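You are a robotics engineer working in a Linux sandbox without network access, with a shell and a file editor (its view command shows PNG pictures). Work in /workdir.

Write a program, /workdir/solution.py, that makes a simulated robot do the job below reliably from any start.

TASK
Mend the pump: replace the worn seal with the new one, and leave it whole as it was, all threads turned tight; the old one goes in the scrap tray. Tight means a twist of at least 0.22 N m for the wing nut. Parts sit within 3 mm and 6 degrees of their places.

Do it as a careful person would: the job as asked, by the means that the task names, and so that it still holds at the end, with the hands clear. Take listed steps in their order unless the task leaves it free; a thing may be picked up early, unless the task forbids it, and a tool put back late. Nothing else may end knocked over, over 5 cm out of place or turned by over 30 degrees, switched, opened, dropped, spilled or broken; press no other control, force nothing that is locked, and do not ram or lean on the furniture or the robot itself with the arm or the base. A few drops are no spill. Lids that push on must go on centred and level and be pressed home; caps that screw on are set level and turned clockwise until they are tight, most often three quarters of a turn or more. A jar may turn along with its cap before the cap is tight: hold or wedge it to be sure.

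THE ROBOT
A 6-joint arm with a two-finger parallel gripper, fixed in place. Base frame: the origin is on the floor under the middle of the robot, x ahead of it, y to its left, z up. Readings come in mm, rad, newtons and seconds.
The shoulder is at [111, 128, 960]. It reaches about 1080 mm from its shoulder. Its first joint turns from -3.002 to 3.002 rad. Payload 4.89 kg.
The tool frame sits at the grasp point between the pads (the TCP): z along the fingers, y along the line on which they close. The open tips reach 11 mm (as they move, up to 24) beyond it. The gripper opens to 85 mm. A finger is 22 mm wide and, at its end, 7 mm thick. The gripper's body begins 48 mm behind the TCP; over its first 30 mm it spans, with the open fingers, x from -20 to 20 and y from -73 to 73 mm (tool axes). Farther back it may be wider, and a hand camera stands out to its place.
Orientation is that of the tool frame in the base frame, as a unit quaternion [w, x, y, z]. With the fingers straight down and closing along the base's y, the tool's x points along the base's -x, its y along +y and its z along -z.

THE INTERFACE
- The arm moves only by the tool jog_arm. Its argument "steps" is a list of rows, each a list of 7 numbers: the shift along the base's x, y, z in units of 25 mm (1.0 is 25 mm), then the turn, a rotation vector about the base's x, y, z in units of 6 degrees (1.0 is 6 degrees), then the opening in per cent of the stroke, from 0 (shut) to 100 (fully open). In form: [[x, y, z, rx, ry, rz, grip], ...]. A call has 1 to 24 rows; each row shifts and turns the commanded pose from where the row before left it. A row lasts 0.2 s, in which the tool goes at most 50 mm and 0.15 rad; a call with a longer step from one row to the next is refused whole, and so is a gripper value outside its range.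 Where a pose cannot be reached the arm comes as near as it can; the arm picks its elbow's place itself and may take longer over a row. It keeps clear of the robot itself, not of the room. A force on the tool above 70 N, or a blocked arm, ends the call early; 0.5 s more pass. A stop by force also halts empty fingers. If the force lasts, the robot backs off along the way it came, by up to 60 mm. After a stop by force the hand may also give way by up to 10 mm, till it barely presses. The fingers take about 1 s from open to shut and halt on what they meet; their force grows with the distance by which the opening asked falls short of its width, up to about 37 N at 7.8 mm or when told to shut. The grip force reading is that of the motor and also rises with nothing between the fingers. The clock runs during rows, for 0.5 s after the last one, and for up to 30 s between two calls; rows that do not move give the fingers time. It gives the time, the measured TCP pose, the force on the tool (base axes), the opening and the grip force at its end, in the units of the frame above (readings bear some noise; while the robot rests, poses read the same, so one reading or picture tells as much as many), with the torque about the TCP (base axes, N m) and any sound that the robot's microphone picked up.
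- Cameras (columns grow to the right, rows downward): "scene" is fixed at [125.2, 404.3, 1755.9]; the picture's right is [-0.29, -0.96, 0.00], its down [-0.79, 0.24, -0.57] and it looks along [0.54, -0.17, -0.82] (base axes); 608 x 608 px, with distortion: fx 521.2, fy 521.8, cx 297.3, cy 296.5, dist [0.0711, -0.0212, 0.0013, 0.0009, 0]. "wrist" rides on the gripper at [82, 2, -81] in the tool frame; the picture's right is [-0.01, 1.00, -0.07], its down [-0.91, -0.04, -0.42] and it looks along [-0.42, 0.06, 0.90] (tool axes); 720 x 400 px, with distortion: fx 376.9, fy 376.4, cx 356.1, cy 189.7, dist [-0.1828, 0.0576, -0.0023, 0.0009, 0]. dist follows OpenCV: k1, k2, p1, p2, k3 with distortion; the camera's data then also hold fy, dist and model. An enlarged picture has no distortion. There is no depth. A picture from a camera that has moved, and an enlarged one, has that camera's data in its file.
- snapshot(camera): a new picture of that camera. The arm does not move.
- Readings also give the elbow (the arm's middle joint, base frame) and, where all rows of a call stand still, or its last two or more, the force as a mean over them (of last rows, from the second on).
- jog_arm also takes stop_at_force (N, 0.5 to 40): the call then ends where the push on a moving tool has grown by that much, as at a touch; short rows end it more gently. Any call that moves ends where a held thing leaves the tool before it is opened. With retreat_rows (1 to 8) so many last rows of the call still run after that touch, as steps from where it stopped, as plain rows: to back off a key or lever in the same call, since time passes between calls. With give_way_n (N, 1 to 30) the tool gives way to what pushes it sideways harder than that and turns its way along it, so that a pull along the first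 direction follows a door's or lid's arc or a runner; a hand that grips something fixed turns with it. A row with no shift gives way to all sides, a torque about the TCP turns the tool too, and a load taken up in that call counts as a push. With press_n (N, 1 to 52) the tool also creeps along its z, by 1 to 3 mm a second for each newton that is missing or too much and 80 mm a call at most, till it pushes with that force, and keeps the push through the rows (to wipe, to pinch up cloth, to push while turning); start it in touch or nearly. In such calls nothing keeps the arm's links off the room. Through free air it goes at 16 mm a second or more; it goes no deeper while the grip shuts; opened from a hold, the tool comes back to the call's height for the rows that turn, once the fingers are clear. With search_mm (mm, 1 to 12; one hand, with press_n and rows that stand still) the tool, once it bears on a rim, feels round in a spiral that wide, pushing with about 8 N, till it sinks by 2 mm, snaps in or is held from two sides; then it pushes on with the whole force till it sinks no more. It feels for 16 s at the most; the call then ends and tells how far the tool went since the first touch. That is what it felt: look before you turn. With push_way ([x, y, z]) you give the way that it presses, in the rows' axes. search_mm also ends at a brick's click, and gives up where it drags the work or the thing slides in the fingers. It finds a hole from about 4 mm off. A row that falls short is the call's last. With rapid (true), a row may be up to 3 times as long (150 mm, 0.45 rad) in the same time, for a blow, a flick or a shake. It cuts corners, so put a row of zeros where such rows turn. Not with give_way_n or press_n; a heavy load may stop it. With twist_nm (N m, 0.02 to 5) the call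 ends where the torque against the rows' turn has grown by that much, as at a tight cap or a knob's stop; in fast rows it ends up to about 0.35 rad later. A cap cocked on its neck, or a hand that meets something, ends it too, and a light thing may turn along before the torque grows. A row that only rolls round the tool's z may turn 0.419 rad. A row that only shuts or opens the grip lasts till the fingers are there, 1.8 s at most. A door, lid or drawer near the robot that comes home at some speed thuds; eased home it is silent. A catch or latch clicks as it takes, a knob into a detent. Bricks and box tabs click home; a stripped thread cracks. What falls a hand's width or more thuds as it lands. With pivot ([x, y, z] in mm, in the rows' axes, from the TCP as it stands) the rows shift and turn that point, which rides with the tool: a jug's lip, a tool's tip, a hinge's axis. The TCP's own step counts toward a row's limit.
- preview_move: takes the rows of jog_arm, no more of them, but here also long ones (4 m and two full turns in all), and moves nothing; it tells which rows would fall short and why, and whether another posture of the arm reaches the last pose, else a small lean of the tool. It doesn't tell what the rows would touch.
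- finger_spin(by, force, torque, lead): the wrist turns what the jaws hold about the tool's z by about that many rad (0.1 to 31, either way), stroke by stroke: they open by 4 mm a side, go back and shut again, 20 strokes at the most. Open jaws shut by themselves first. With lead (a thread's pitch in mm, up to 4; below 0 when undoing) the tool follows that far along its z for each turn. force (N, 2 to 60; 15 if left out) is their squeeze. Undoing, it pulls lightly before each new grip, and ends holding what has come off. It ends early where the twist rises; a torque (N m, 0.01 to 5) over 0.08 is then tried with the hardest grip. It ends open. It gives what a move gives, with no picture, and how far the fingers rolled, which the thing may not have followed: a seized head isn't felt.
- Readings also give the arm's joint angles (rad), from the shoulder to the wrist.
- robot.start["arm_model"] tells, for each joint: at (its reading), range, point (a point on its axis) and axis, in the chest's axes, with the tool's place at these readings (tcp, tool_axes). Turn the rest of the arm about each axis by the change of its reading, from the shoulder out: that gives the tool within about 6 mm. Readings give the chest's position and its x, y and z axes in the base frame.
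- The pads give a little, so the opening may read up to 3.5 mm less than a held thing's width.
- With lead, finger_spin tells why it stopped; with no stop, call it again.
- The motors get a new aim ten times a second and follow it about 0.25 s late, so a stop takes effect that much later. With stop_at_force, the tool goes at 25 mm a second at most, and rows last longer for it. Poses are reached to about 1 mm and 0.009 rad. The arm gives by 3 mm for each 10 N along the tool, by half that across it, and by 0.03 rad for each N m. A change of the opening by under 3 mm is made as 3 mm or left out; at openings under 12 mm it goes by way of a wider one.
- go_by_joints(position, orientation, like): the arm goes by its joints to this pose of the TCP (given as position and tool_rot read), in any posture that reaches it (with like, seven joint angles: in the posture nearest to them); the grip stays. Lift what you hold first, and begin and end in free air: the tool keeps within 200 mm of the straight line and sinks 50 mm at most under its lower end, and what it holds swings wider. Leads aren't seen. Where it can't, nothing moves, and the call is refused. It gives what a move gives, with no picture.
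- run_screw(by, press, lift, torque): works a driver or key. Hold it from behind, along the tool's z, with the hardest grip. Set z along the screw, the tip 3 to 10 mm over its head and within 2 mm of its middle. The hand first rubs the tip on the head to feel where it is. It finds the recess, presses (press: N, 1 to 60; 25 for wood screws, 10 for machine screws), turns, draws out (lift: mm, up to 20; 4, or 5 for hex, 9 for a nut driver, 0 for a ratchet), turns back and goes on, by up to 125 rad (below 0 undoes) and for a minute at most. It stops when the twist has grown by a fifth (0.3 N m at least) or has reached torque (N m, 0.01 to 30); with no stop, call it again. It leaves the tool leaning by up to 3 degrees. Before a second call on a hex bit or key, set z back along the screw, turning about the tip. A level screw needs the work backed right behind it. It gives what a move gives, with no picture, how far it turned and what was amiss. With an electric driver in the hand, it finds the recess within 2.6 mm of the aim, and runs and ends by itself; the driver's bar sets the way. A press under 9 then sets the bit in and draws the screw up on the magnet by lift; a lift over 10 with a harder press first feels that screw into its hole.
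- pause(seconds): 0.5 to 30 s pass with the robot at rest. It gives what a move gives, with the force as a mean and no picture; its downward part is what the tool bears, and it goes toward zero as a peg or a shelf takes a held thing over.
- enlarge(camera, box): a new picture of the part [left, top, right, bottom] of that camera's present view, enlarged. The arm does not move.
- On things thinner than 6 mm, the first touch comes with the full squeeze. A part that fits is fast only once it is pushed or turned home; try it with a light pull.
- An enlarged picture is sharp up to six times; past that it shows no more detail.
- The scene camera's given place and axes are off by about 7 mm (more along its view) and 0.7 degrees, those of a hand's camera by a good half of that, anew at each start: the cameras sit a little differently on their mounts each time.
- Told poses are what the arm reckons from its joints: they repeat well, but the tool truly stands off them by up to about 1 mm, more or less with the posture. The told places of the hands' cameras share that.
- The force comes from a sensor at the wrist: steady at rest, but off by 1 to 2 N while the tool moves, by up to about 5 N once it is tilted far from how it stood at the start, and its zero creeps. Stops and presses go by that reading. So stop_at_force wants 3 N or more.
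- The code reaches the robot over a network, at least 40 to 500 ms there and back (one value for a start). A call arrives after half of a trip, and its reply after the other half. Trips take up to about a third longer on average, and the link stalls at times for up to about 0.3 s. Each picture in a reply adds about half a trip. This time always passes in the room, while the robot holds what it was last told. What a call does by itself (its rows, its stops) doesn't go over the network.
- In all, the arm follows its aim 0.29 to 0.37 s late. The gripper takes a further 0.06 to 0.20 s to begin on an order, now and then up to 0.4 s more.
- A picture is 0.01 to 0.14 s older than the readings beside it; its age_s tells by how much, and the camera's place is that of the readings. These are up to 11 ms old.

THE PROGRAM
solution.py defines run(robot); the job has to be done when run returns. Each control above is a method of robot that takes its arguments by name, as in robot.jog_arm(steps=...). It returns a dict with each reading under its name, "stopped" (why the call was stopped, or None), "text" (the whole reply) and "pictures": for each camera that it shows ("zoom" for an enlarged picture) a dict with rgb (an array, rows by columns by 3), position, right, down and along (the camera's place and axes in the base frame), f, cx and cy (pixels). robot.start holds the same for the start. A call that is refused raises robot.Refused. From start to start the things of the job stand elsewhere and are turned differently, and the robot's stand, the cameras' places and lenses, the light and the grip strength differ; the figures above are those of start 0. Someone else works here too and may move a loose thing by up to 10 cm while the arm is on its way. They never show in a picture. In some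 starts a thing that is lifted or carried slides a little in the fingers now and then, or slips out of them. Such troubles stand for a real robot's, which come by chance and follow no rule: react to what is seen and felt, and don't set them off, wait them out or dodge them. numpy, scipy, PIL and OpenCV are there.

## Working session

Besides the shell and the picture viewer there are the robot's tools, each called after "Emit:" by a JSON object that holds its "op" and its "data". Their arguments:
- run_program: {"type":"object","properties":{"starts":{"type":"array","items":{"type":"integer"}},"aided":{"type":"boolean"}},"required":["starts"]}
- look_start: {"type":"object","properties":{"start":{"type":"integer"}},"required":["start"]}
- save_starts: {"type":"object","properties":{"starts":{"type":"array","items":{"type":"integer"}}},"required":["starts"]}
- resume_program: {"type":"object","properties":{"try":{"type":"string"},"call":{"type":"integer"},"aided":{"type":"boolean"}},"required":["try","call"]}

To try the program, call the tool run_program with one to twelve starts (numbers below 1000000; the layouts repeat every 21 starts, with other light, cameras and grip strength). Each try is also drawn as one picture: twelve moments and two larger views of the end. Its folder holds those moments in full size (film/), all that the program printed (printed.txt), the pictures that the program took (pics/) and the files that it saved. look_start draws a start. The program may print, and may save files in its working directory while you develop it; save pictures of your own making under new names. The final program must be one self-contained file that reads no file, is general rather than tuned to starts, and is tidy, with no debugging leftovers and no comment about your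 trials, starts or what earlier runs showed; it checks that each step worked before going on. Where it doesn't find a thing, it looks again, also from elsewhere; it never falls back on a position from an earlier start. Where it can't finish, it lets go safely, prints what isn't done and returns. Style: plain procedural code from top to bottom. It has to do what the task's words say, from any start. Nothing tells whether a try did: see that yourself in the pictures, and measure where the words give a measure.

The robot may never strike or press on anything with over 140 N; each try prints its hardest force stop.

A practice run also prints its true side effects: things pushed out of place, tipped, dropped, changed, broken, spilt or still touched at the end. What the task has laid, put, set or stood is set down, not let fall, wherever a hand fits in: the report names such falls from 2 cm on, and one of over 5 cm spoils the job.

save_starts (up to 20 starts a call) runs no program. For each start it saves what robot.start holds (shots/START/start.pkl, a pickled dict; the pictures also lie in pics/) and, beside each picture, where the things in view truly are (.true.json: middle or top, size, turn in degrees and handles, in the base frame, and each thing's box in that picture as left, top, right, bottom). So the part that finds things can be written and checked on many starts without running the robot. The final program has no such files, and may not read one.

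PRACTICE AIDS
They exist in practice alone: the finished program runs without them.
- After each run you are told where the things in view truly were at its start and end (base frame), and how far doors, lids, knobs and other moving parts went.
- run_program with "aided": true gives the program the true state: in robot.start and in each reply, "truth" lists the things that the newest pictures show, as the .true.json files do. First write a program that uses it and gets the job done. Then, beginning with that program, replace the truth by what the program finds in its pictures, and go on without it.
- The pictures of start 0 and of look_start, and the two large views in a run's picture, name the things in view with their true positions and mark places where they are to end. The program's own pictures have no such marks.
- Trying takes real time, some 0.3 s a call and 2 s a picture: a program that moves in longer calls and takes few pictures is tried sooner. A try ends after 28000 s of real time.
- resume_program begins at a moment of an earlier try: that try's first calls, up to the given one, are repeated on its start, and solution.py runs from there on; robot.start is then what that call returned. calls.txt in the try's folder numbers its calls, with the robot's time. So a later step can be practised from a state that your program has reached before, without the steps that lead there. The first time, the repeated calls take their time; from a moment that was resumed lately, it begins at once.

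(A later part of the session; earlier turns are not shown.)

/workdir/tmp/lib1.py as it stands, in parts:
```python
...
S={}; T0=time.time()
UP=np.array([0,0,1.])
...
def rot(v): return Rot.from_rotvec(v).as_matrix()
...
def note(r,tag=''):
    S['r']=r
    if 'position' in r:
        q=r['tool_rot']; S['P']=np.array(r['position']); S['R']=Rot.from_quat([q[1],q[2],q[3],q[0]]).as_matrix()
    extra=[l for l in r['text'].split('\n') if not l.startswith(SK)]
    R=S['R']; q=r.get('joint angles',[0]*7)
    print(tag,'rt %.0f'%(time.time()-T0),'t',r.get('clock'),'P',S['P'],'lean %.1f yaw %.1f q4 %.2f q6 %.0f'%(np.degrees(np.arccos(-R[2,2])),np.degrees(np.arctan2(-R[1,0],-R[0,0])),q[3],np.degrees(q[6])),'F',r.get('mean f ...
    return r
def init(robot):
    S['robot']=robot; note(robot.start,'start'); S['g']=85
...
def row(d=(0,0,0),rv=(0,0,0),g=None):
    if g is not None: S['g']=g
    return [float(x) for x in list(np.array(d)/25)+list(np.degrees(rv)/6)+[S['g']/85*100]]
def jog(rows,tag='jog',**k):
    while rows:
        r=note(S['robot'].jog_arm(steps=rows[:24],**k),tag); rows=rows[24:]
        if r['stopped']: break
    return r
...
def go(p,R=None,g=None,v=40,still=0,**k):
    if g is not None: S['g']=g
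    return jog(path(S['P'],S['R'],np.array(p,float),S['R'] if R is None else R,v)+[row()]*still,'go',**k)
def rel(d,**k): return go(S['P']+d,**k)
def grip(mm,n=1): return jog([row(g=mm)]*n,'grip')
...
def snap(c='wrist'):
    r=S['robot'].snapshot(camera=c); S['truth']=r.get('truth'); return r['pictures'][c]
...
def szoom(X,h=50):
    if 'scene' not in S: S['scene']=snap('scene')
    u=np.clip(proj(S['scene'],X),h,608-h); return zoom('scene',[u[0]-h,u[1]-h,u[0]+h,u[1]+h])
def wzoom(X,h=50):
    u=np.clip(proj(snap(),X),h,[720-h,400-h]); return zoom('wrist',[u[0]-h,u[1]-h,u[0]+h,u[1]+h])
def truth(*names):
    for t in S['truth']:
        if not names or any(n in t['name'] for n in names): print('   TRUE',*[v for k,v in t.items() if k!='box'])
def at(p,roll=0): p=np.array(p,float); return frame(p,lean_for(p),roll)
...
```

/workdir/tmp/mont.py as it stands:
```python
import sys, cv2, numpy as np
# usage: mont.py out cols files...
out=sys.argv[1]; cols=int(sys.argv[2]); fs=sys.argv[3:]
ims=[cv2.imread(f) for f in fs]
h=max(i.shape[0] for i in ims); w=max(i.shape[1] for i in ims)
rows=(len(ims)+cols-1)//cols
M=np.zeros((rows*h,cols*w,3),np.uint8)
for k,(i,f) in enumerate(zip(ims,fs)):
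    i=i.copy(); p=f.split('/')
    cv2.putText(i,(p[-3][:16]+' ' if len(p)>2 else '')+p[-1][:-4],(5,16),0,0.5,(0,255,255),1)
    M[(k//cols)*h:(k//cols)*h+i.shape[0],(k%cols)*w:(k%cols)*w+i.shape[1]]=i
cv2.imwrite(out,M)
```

View /workdir/tmp/m.png

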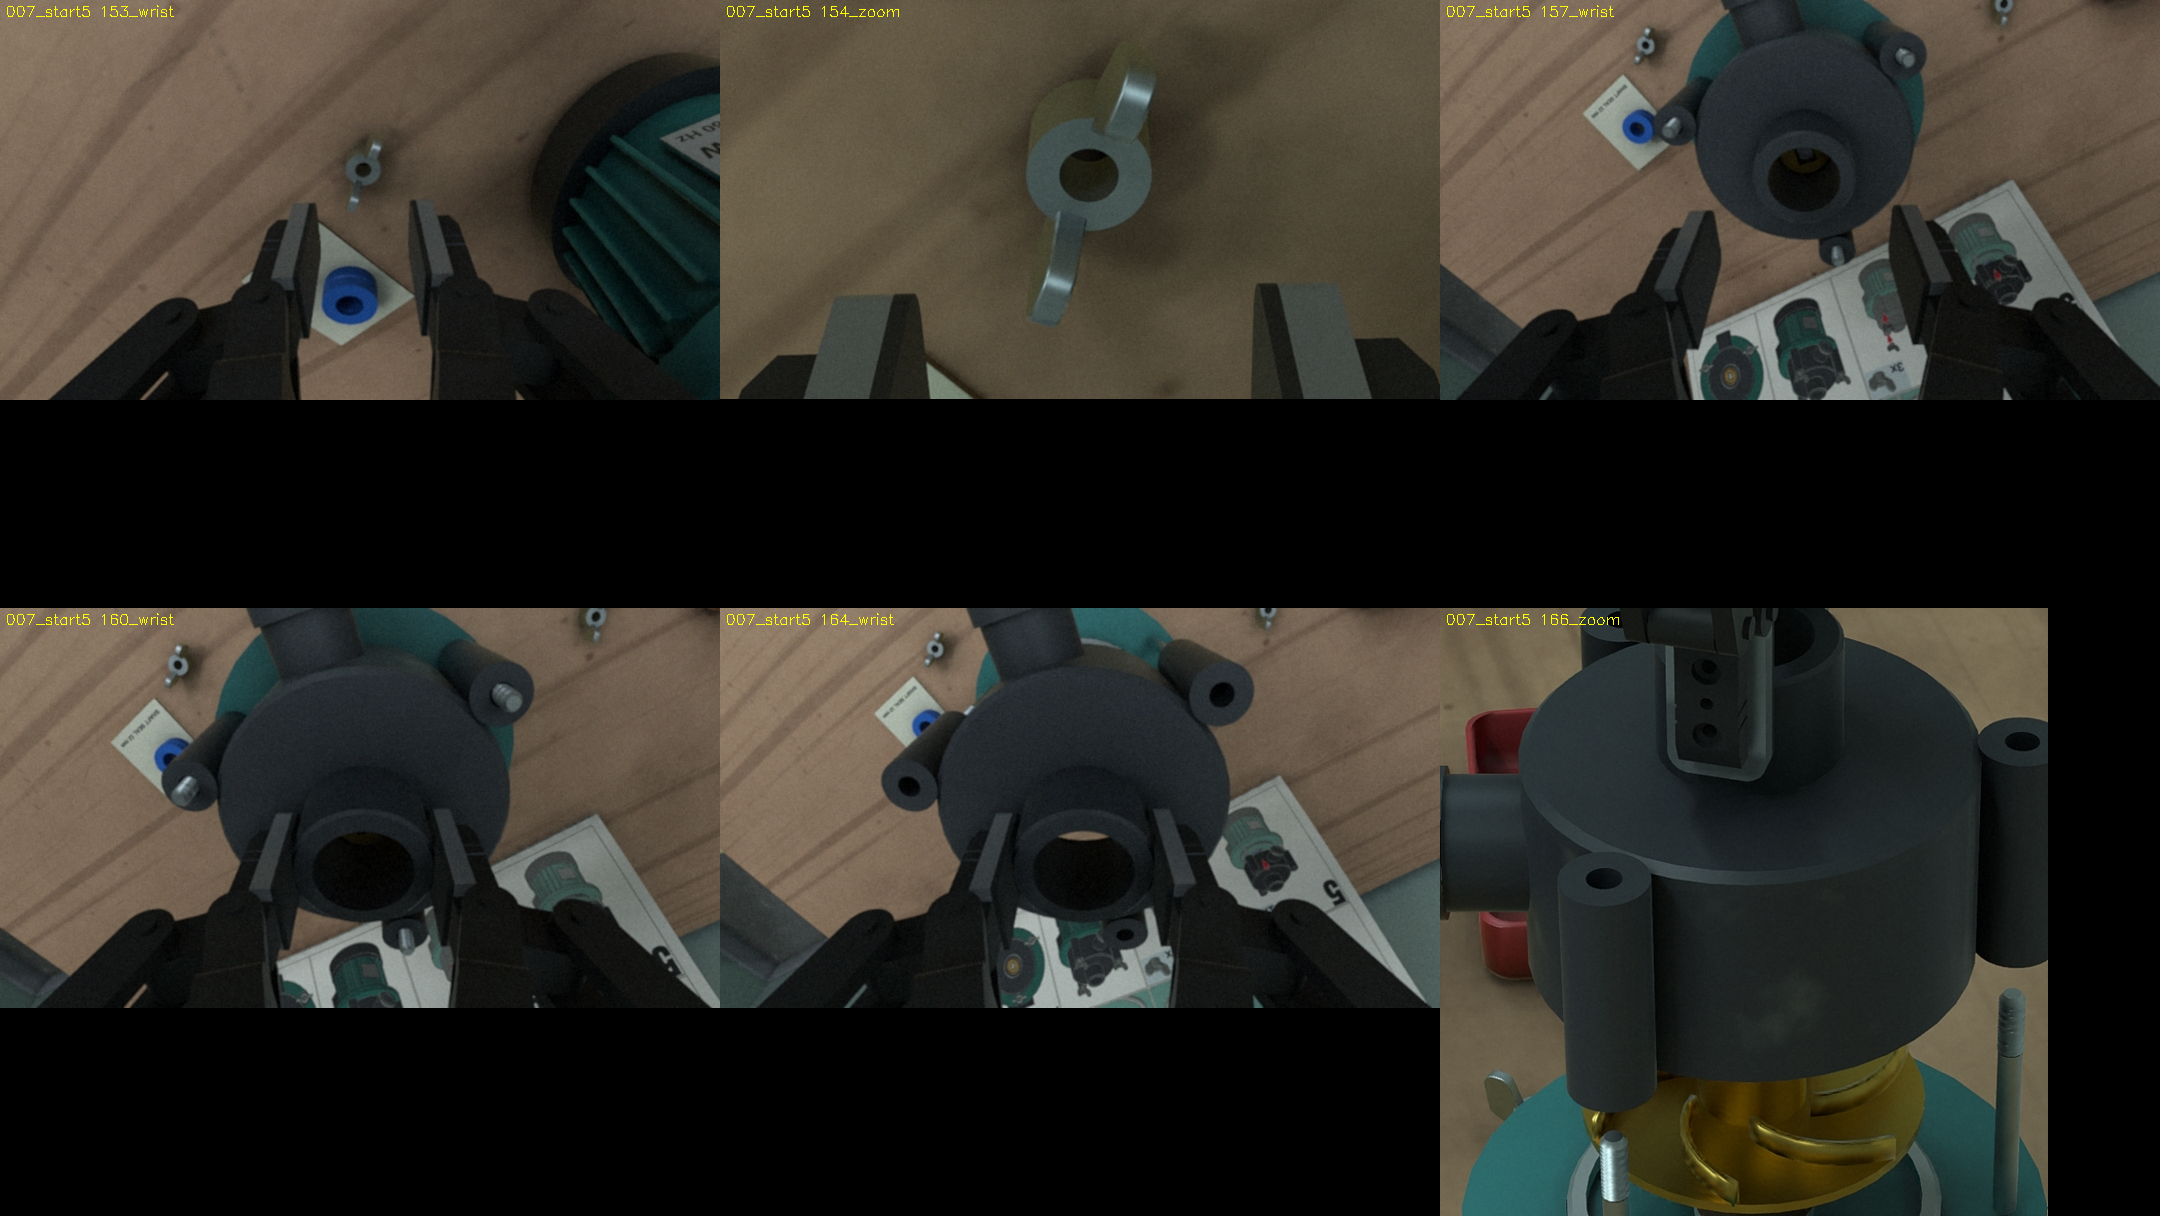

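```bash
cd /workdir; sed -i 's/np.arccos(-R\[2,2\])/np.arccos(min(1,-R[2,2]))/; s/r\[.stopped.\] or ..,extra or ../extra or ""/' tmp/lib1.py; cat tmp/lib1.py - > solution.py <<'E'
def run(robot):
    init(robot); S['g']=0
    c=np.array([876.3,235,905])
    go([600,640,1027],at([600,640,1027])); go([600,640,840],still=2); rel([0,0,-25],v=2,stop_at_force=5); grip(60); rel([0,0,60]); snap(); truth('casing')
    go([600,640,1000]); go(c+95*UP,at(c+95*UP)); snap(); wzoom(c,90); wzoom(c,34); szoom(c,35); truth()
    go(c+[-40,0,50]); snap(); wzoom(c-20*UP,70)
    go(c+[0,0,50],g=40); snap()
    go(c+[0,0,24],v=5,stop_at_force=5); snap(); grip(0); snap(); szoom(c,35)
    rel([0,0,10],v=2,still=2); rel([0,0,30],v=5,still=2); snap(); szoom(c,35); truth()
E
```

```text
(no output)
```

Emit:
{"op": "resume_program", "data": {"try": "007_start5", "call": 133, "aided": true}}

```text
start 5: the program ran to its end; ended at 309 s after 30 calls; force stops 0; side effects: pp impeller is still touched; picture: runs/008_start5/film.png
truly, at the start (base frame, mm): pool pump motor middle [880.0, 236.0, 834.0], turned -68.0 degrees; new seal middle [935.0, 88.0, 750.0], turned 178.0 degrees; pump casing middle [871.0, 233.0, 904.0], turned -68.0 degrees; wing nut middle [932.0, 258.0, 929.0], turned 68.0 degrees; wing nut middle [829.0, 272.0, 927.0], turned -68.0 degrees; wing nut middle [868.0, 175.0, 928.0], turned -164.0 degrees; tray top [714.0, 510.0, 745.0], turned -62.0 degrees
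truly, at the end (base frame, mm): pool pump motor middle [880.0, 237.0, 834.0], turned -68.0 degrees; new seal middle [935.0, 88.0, 750.0], turned 178.0 degrees; seal spring middle [876.0, 235.0, 887.0], turned -68.0 degrees; brass impeller middle [876.0, 236.0, 944.0], turned -68.0 degrees; pump casing middle [596.0, 636.0, 783.0], turned -34.0 degrees; wing nut middle [800.0, 390.0, 751.0], turned 177.0 degrees; wing nut middle [750.0, 371.0, 751.0], turned -4.0 degrees; wing nut middle [861.0, 100.0, 751.0], turned -24.0 degrees; worn seal middle [876.0, 235.0, 872.0], turned -68.0 degrees; tray top [714.0, 510.0, 745.0], turned -62.0 degrees; seal card middle [937.0, 75.0, 742.0], turned -49.0 degrees; pump leaflet middle [1173.0, 342.0, 879.0], turned -52.0 degrees; scrap tray middle [714.0, 510.0, 753.0], turned -62.0 degrees
truly, parts that move: white mailer right inner wall turns from 90 (shut) to 0 (open) degrees: 0 at the start, 0 to 0 on the way, 0 at the end; white mailer right wall top turns from 90 (shut) to 0 (open) degrees: 0 at the start, 0 to 0 on the way, 0 at the end; white mailer right back ear turns from 90 (shut) to 0 (open) degrees: 0 at the start, 0 to 0 on the way, 0 at the end; white mailer right outer wall turns from 90 (shut) to 0 (open) degrees: 0 at the start, 0 to 0 on the way, 0 at the end
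, 152.0, 83.0] -34.0 0 [741.0, 824.0]
   TRUE wing nut [800.0, 390.0, 751.0] [34.0, 15.0, 21.0] 177.0 0 [741.0, 762.0]
   TRUE wing nut [750.0, 371.0, 751.0] [34.0, 15.0, 21.0] -4.0 0 [741.0, 762.0]
   TRUE wing nut [861.0, 100.0, 751.0] [34.0, 15.0, 21.0] -24.0 0 [741.0, 762.0]
   TRUE worn seal [876.0, 235.0, 872.0] [29.0, 29.0, 15.0] -68.0 0 [865.0, 880.0]
   TRUE tray [714.0, 510.0, 745.0] [119.0, 89.0] -62.0
   TRUE seal card [937.0, 75.0, 742.0] [60.0, 75.0, 2.0] -49.0 0 [741.0, 743.0]
   TRUE pump leaflet [1173.0, 342.0, 879.0] [438.0, 201.0, 277.0] -52.0 0 [741.0, 1018.0]
   TRUE scrap tray [714.0, 510.0, 753.0] [125.0, 95.0, 23.0] -62.0 0 [741.0, 764.0]
go rt 394 t 299.0 P [835.7 235.2 954.6] lean 0.3 yaw 6.9 q4 0.89 q6 0 F [-0.9, 0.5, 0.3] T [-0.06, -0.13, -0.01] w 60.1 g 0.1 
go rt 396 t 301.0 P [876.1 234.4 955. ] lean 0.3 yaw 6.9 q4 0.65 q6 0 F [-0.8, -0.8, 0.2] T [0.11, -0.13, 0.0] w 40.0 g 0.0 
go rt 397 t 303.0 P [876.4 236.2 929.7] lean 0.3 yaw 6.9 q4 0.69 q6 0 F [-0.5, -0.4, 0.4] T [0.04, -0.09, 0.0] w 40.0 g 0.0 
grip rt 399 t 304.6 P [876.8 235.3 929.6] lean 0.2 yaw 6.9 q4 0.69 q6 0 F [-0.29, -0.39, 0.43] T [0.04, -0.08, 0.02] w 24.9 g 38.4 
go rt 403 t 306.9 P [876.7 235.7 937.5] lean 0.2 yaw 6.9 q4 0.68 q6 0 F [-0.49, -0.13, -5.68] T [-0.06, -0.03, 0.0] w 24.9 g 37.7 
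go rt 405 t 309.2 P [876.5 235.3 969.3] lean 0.3 yaw 6.9 q4 0.61 q6 0 F [-0.09, 0.12, -2.85] T [0.0, 0.0, -0.01] w 24.9 g 37.7 
   TRUE pool pump motor [880.0, 237.0, 834.0] [142.0, 149.0, 185.0] -68.0 0 [741.0, 926.0]
   TRUE new seal [935.0, 88.0, 750.0] [29.0, 29.0, 15.0] 178.0 0 [743.0, 758.0]
   TRUE seal spring [876.0, 235.0, 887.0] [27.0, 27.0, 14.0] -68.0 0 [880.0, 894.0]
   TRUE brass impeller [876.0, 236.0, 944.0] [81.0, 81.0, 21.0] -68.0 0 [934.0, 955.0]
   TRUE pump casing [596.0, 636.0, 783.0] [124.0, 152.0, 83.0] -34.0 0 [741.0, 824.0]
   TRUE wing nut [800.0, 390.0, 751.0] [34.0, 15.0, 21.0] 177.0 0 [741.0, 762.0]
   TRUE wing nut [750.0, 371.0, 751.0] [34.0, 15.0, 21.0] -4.0 0 [741.0, 762.0]
   TRUE wing nut [861.0, 100.0, 751.0] [34.0, 15.0, 21.0] -24.0 0 [741.0, 762.0]
   TRUE worn seal [876.0, 235.0, 872.0] [29.0, 29.0, 15.0] -68.0 0 [865.0, 880.0]
   TRUE tray [714.0, 510.0, 745.0] [119.0, 89.0] -62.0
   TRUE seal card [937.0, 75.0, 742.0] [60.0, 75.0, 2.0] -49.0 0 [741.0, 743.0]
   TRUE pump leaflet [1173.0, 342.0, 879.0] [438.0, 201.0, 277.0] -52.0 0 [741.0, 1018.0]
   TRUE scrap tray [714.0, 510.0, 753.0] [125.0, 95.0, 23.0] -62.0 0 [741.0, 764.0]
```

```bash
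cd /workdir; head -8 runs/008_start5/printed.txt | cut -c1-170; ls runs/008_start5/pics/*.png | tail -18; tail -2 runs/008_start5/calls.txt; python3 tmp/mont.py tmp/m.png 3 $(ls runs/008_start5/pics/*zoom.png | tail -n 6) $(ls runs/008_start5/pics/*wrist.png | tail -n 9 | sed -n '1p;2p;9p')
```

```text
start rt 375 t 280.2 P [ 876.6  235.  1027.3] lean 0.3 yaw 6.9 q4 0.38 q6 0 F [-1.2, -0.1, -3.6] T [0.01, -0.19, -0.01] w 40.0 g 38.1 ['6.08 times; it has an f, cx and cy
go rt 379 t 284.4 P [ 600.4  640.  1027.6] lean 0.2 yaw 40.9 q4 0.52 q6 -0 F [-0.9, -0.4, -2.7] T [0.08, -0.15, -0.01] w 40.0 g 37.5 
go rt 382 t 287.4 P [598.5 640.4 840.4] lean 0.2 yaw 40.9 q4 0.90 q6 -0 F [-0.56, -0.09, -2.94] T [0.01, -0.06, -0.01] w 40.0 g 37.8 
go rt 385 t 290.1 P [599.5 640.8 827. ] lean 0.2 yaw 40.9 q4 0.91 q6 -0 F [-0.5, -0.7, -2.4] T [0.11, -0.09, 0.01] w 40.0 g 38.1 ["stopped in row 10: the force on the too
grip rt 386 t 291.3 P [598.7 640.4 827.1] lean 0.2 yaw 40.9 q4 0.91 q6 -0 F [-0.75, -0.56, -0.66] T [0.07, -0.13, 0.0] w 60.1 g 0.0 
go rt 386 t 292.4 P [598.7 640.5 887.1] lean 0.2 yaw 40.9 q4 0.85 q6 -0 F [-1.2, -0.4, -0.3] T [0.04, -0.18, -0.02] w 60.1 g 0.1 
   TRUE pump casing [596.0, 636.0, 783.0] [124.0, 152.0, 83.0] -34.0 0 [741.0, 824.0]
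go rt 388 t 293.8 P [600.1 639.4 999.3] lean 0.2 yaw 40.9 q4 0.62 q6 -0 F [-0.5, 0.1, -0.6] T [-0.02, -0.07, 0.0] w 60.1 g 0.0 
runs/008_start5/pics/167_zoom.png
runs/008_start5/pics/174_wrist.png
runs/008_start5/pics/177_wrist.png
runs/008_start5/pics/178_wrist.png
runs/008_start5/pics/179_zoom.png
runs/008_start5/pics/180_wrist.png
runs/008_start5/pics/181_zoom.png
runs/008_start5/pics/182_scene.png
runs/008_start5/pics/183_zoom.png
runs/008_start5/pics/185_wrist.png
runs/008_start5/pics/186_wrist.png
runs/008_start5/pics/187_zoom.png
runs/008_start5/pics/189_wrist.png
runs/008_start5/pics/191_wrist.png
runs/008_start5/pics/193_wrist.png
runs/008_start5/pics/194_zoom.png
runs/008_start5/pics/197_wrist.png
runs/008_start5/pics/198_zoom.png
162 309.3 s snapshot
163 309.4 s enlarge
```

View /workdir/tmp/m.png

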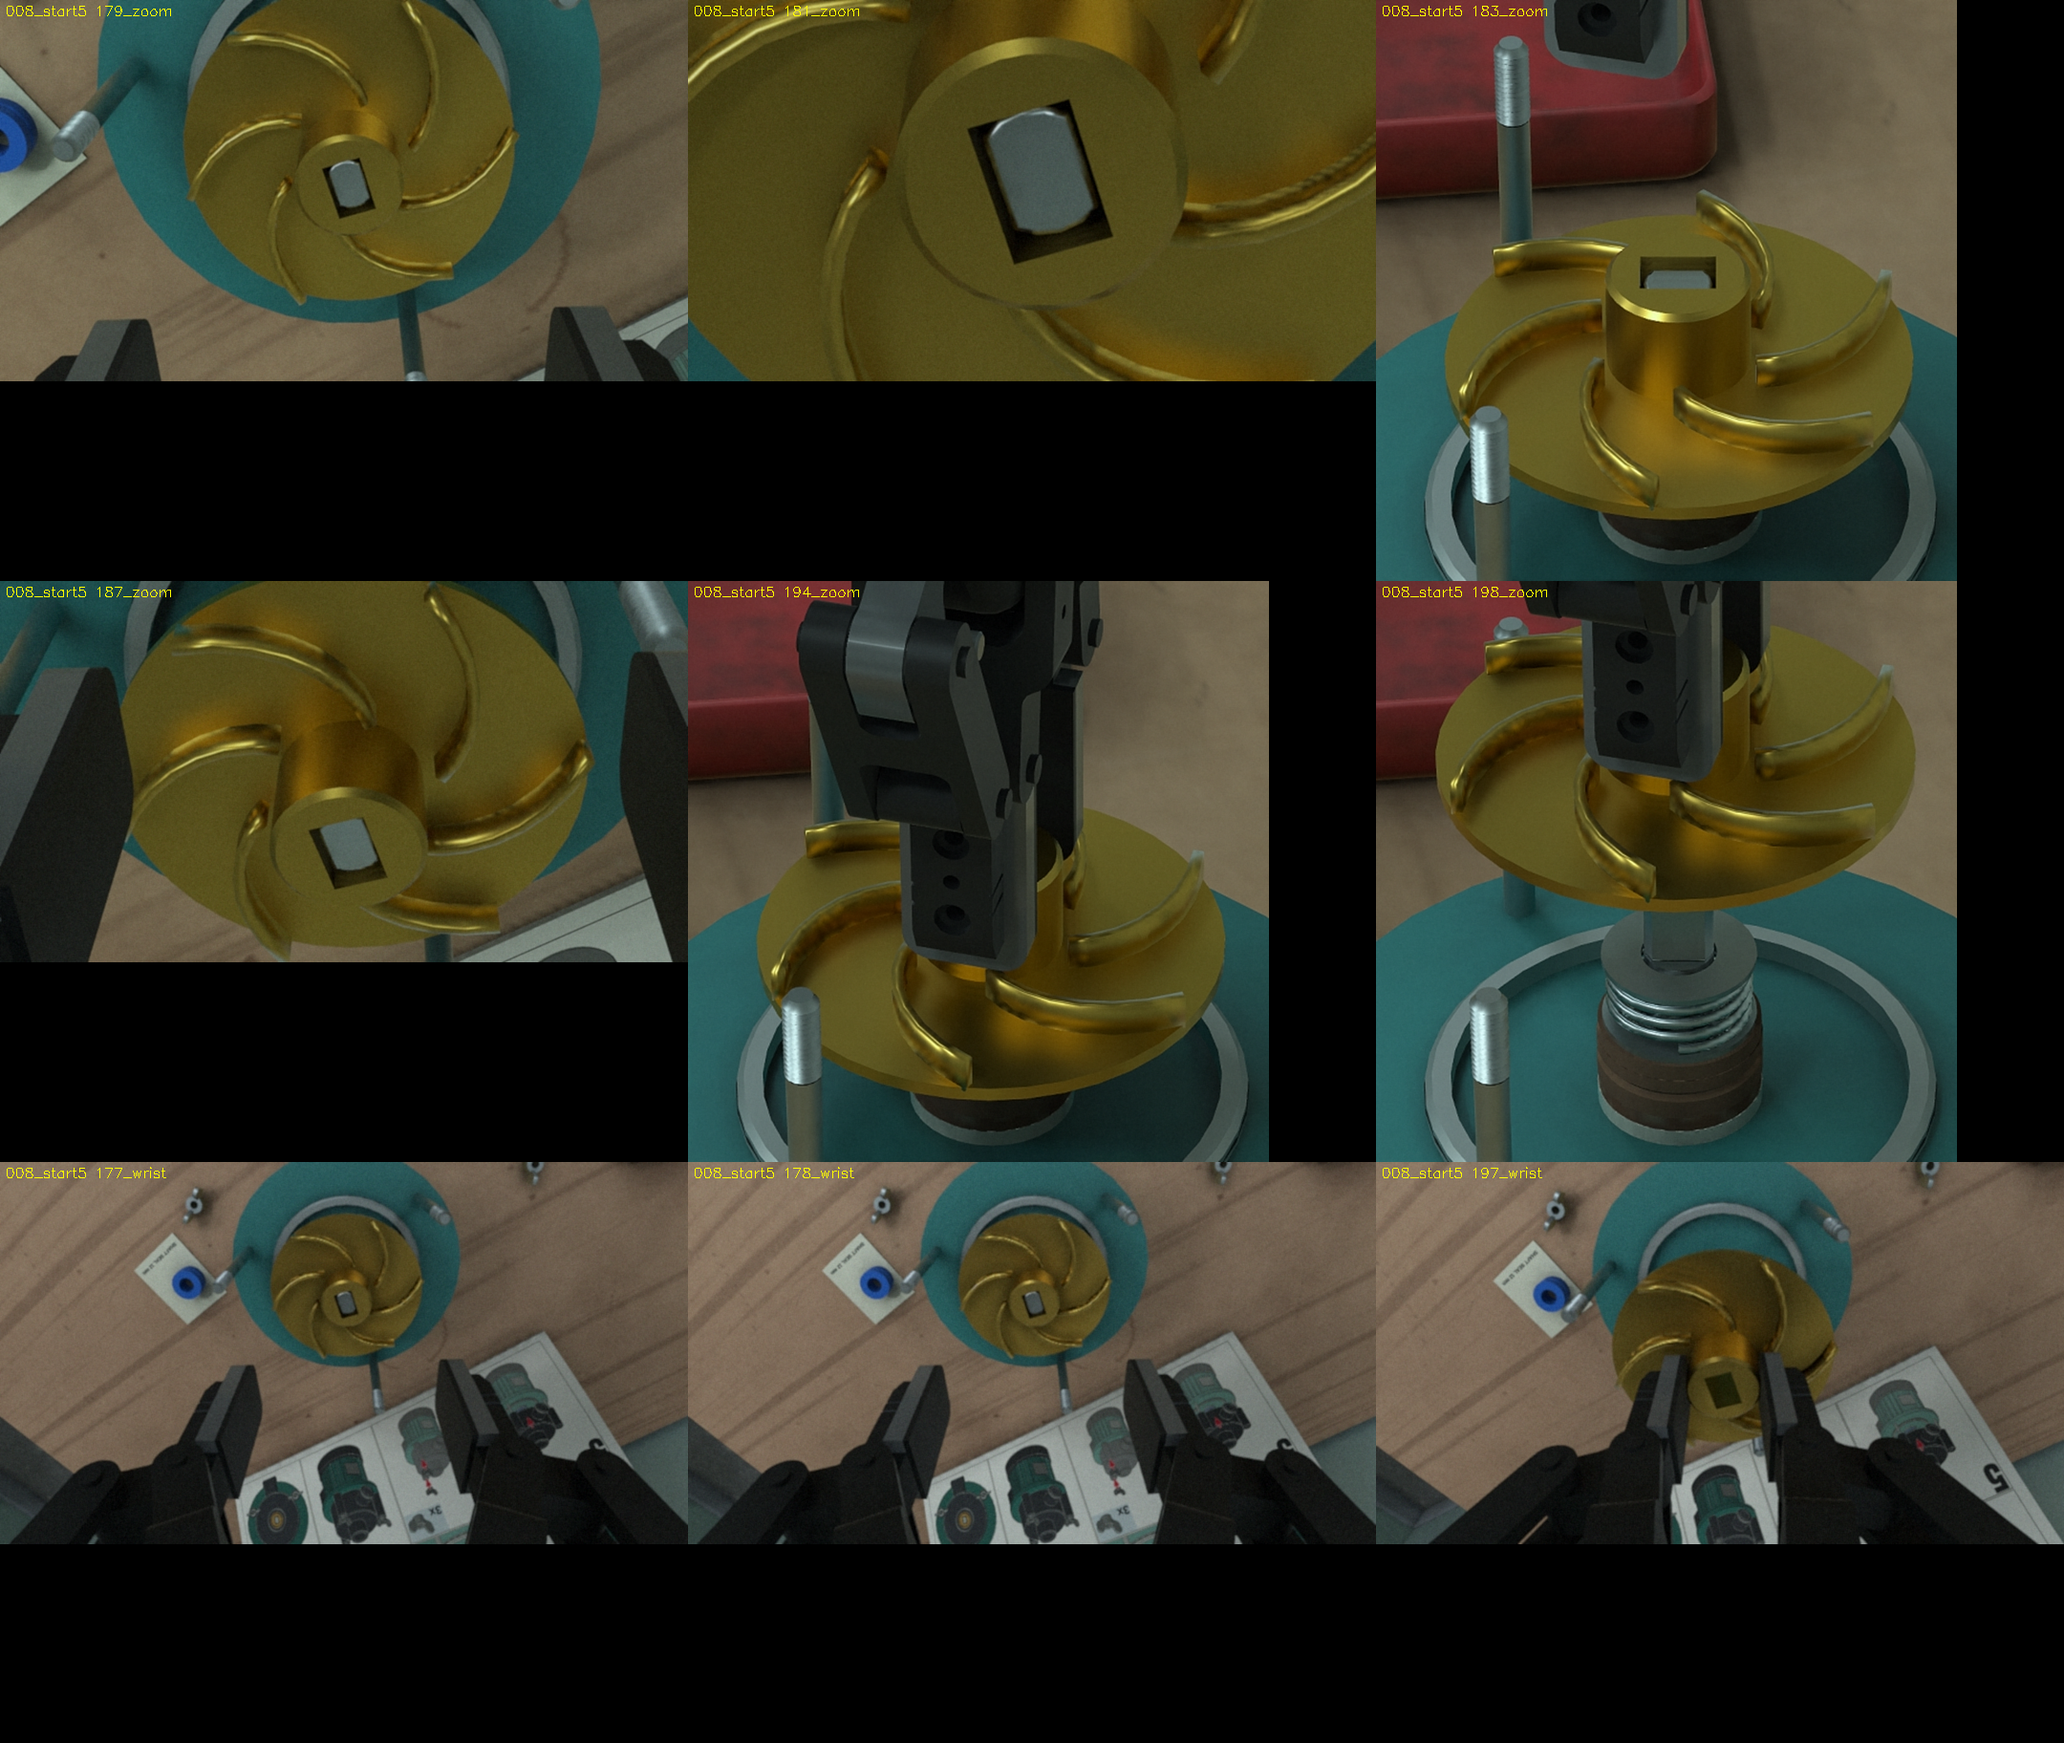

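```bash
cd /workdir; cat >> tmp/lib1.py <<'E'
def down(yaw): return rot(UP*np.radians(yaw))@np.diag([-1.,1,-1])
def settle(p,R):
    for i in range(4):
        if np.linalg.norm((S['P']-p)[:2])<0.35 and abs(S['P'][2]-p[2])<1: break
        go(p,R)
def T(name):
    return [t for t in S['truth'] if name in t['name']]
E
cat tmp/lib1.py - > solution.py <<'E'
def run(robot):
    init(robot); S['g']=0
    c=np.array([876.3,235,0]); R=down(22)
    go([600,640,1027],R); go([600,640,840],still=2); rel([0,0,-25],v=2,stop_at_force=5); grip(60); rel([0,0,60])
    go([600,640,1000]); go(c+970*UP,R,g=40); go(c+929*UP,v=10); settle(c+929*UP,R); grip(0); rel([0,0,50],v=5)
    go([640,540,980],R);go([615,520,790],R); rel([0,0,-25],v=2,stop_at_force=5); grip(40); rel([0,0,50]); wzoom([615,520,760],90); truth('impel','tray','casing')
    go([615,520,980]); go(c+960*UP,R,g=42); wzoom(c+900*UP,90); wzoom(c+900*UP,45); go(c+904*UP,R,v=5,stop_at_force=5); settle(c+904*UP,R); szoom(c+890*UP); grip(0); snap()
    rel([0,0,10],v=2,still=2); rel([0,0,50],v=5); wzoom(S['P']-15*UP,60); truth('spring','worn')
    go([850,370,964],R); go([850,370,780],R); rel([0,0,-25],v=2,stop_at_force=5); grip(42); rel([0,0,50]); wzoom([850,370,750],50); truth('spring')
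    go([850,370,980]); go(c+960*UP,R,g=42); wzoom(c+890*UP,45); go(c+890*UP,R,v=5,stop_at_force=5); settle(c+890*UP,R); szoom(c+890*UP); grip(0); snap()
    for i in range(6): rel([0,0,4],v=2)
    go(c+964*UP,R,v=5); wzoom(S['P']-15*UP,60); truth('worn','motor'); szoom(c+890*UP,35)
    go([714,510,964],R); go([714,510,785],R); rel([0,0,-25],v=2,stop_at_force=5); grip(42); rel([0,0,70]); snap(); truth('worn')
    go([714,510,980]); go(c+960*UP,R); wzoom(c+890*UP,45)
    s=np.array([935,88,0.]); go(s+960*UP-[30,0,0],R); go(s+815*UP,R,g=45); wzoom(s+750*UP,50); go(s+768*UP,R,v=10); settle(s+768*UP,R); grip(0); rel([0,0,50]); wzoom(S['P']-15*UP,60); truth('new')
    go(s+964*UP-[30,0,0],R); go(c+964*UP,R); go(c+944*UP,R); settle(c+944*UP,R); snap(); truth('new'); szoom(c+900*UP,35)
    go(c+885*UP,R,v=3,stop_at_force=5); snap(); truth('new')
    for f in (10,20,30,45):
        jog([row()]*5,'press',press_n=f); snap(); truth('new')
    szoom(c+890*UP,35)
E
```

```text
(no output)
```

Emit:
{"op": "resume_program", "data": {"try": "007_start5", "call": 133, "aided": true}}

```text
start 5: the program ran to its end; ended at 396 s after 100 calls; force stops 0; side effects: pp motor is still touched; pp seal is still touched; picture: runs/009_start5/film.png
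truly, at the start (base frame, mm): pool pump motor middle [880.0, 236.0, 834.0], turned -68.0 degrees; new seal middle [935.0, 88.0, 750.0], turned 178.0 degrees; pump casing middle [871.0, 233.0, 904.0], turned -68.0 degrees; wing nut middle [932.0, 258.0, 929.0], turned 68.0 degrees; wing nut middle [829.0, 272.0, 927.0], turned -68.0 degrees; wing nut middle [868.0, 175.0, 928.0], turned -164.0 degrees; tray top [714.0, 510.0, 745.0], turned -62.0 degrees
truly, at the end (base frame, mm): pool pump motor middle [880.0, 237.0, 834.0], turned -68.0 degrees; new seal middle [877.0, 235.0, 872.0], turned 178.0 degrees; seal spring middle [849.0, 371.0, 748.0], turned -68.0 degrees; brass impeller middle [615.0, 520.0, 763.0], turned -68.0 degrees; pump casing middle [596.0, 637.0, 783.0], turned -53.0 degrees; wing nut middle [800.0, 390.0, 751.0], turned 177.0 degrees; wing nut middle [750.0, 371.0, 751.0], turned -4.0 degrees; wing nut middle [861.0, 100.0, 751.0], turned -24.0 degrees; worn seal middle [715.0, 511.0, 752.0], turned -68.0 degrees; tray top [714.0, 510.0, 745.0], turned -62.0 degrees; seal card middle [937.0, 75.0, 742.0], turned -49.0 degrees; pump leaflet middle [1173.0, 342.0, 879.0], turned -52.0 degrees; scrap tray middle [714.0, 510.0, 753.0], turned -62.0 degrees
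truly, parts that move: white mailer right inner wall turns from 90 (shut) to 0 (open) degrees: 0 at the start, 0 to 0 on the way, 0 at the end; white mailer right wall top turns from 90 (shut) to 0 (open) degrees: 0 at the start, 0 to 0 on the way, 0 at the end; white mailer right back ear turns from 90 (shut) to 0 (open) degrees: 0 at the start, 0 to 0 on the way, 0 at the end; white mailer right outer wall turns from 90 (shut) to 0 (open) degrees: 0 at the start, 0 to 0 on the way, 0 at the end; white mailer right lid wing turns from 90 (shut) to 0 (open) degrees: 0 at the start, 0 to 0 on the way, 0 at the end
22.0 q4 0.68 q6 -25 F [-0.2, -0.6, 0.2] T [0.08, -0.04, 0.01] w 44.9 g 0.1 
grip rt 86 t 378.8 P [934.9  87.9 768.4] lean 0.2 yaw 22.0 q4 0.68 q6 -25 F [-0.34, -0.6, 0.51] T [0.05, -0.03, 0.0] w 24.9 g 37.8 
go rt 87 t 379.9 P [935.3  88.2 818.3] lean 0.2 yaw 22.0 q4 0.64 q6 -25 F [-0.1, -0.3, -1.1] T [0.03, -0.02, 0.0] w 24.9 g 37.7 
   TRUE new seal [935.0, 88.0, 800.0] [29.0, 29.0, 15.0] 178.0 0 [793.0, 807.0]
go rt 90 t 381.6 P [904.1  87.5 963.2] lean 0.1 yaw 22.0 q4 0.62 q6 -25 F [-0.2, 0.0, -0.8] T [0.0, -0.02, -0.02] w 24.9 g 37.9 
go rt 91 t 383.2 P [876.4 235.7 964.4] lean 0.1 yaw 22.0 q4 0.61 q6 -15 F [-0.8, -0.6, 0.0] T [0.09, -0.11, 0.0] w 24.9 g 37.3 
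go rt 92 t 384.3 P [876.8 234.4 944.5] lean 0.1 yaw 22.0 q4 0.66 q6 -15 F [-0.1, -0.5, 0.2] T [0.08, -0.02, -0.02] w 24.9 g 37.0 
go rt 93 t 385.2 P [876.4 235.4 943.2] lean 0.1 yaw 22.0 q4 0.66 q6 -15 F [-0.5, -0.9, 0.0] T [0.12, -0.07, 0.0] w 24.9 g 37.5 
go rt 93 t 386.1 P [875.5 234.9 944.4] lean 0.1 yaw 22.0 q4 0.67 q6 -15 F [-0.5, -0.5, -0.2] T [0.07, -0.07, 0.0] w 24.9 g 38.1 
go rt 94 t 387.0 P [876.3 235.2 944.1] lean 0.4 yaw 22.0 q4 0.66 q6 -15 F [-0.6, -0.4, -0.1] T [0.06, -0.1, -0.02] w 24.9 g 38.2 
   TRUE new seal [876.0, 235.0, 926.0] [29.0, 29.0, 15.0] 178.0 0 [918.0, 933.0]
go rt 97 t 388.8 P [876.2 235.  936.3] lean 0.4 yaw 22.0 q4 0.68 q6 -15 F [0.6, 0.9, 0.3] T [-0.11, -0.01, 0.01] w 24.9 g 38.3 ["stopped in row 6: the force on the tool changed by as much as was asked; the commanded pose now lies on the row's line, as far along as the tool got"]
   TRUE new seal [876.0, 235.0, 918.0] [29.0, 29.0, 15.0] 178.0 0 [910.0, 925.0]
press rt 99 t 390.6 P [876.3 235.  934.6] lean 0.5 yaw 22.0 q4 0.68 q6 -15 F [-1.26, 0.68, 7.54] T [-0.13, -0.04, 0.01] w 24.9 g 38.4 
   TRUE new seal [876.0, 235.0, 916.0] [29.0, 29.0, 15.0] 178.0 0 [909.0, 924.0]
press rt 102 t 392.4 P [876.6 235.  926.7] lean 0.5 yaw 22.0 q4 0.70 q6 -15 F [-2.57, -0.13, 12.13] T [0.0, 0.03, -0.01] w 28.8 g 37.9 
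   TRUE new seal [876.0, 235.0, 909.0] [29.0, 29.0, 15.0] 178.0 0 [901.0, 916.0]
press rt 104 t 394.2 P [876.4 235.2 906.5] lean 0.5 yaw 22.0 q4 0.73 q6 -15 F [-2.79, -0.54, 13.04] T [0.0, -0.07, 0.0] w 28.8 g 37.8 
   TRUE new seal [876.0, 235.0, 889.0] [29.0, 29.0, 15.0] 178.0 0 [881.0, 896.0]
press rt 107 t 396.1 P [876.8 235.1 887.4] lean 0.7 yaw 21.9 q4 0.77 q6 -15 F [-4.61, -0.54, 20.54] T [0.0, -0.01, -0.05] w 28.8 g 37.4 
   TRUE new seal [877.0, 235.0, 872.0] [29.0, 29.0, 15.0] 178.0 0 [865.0, 880.0]
```

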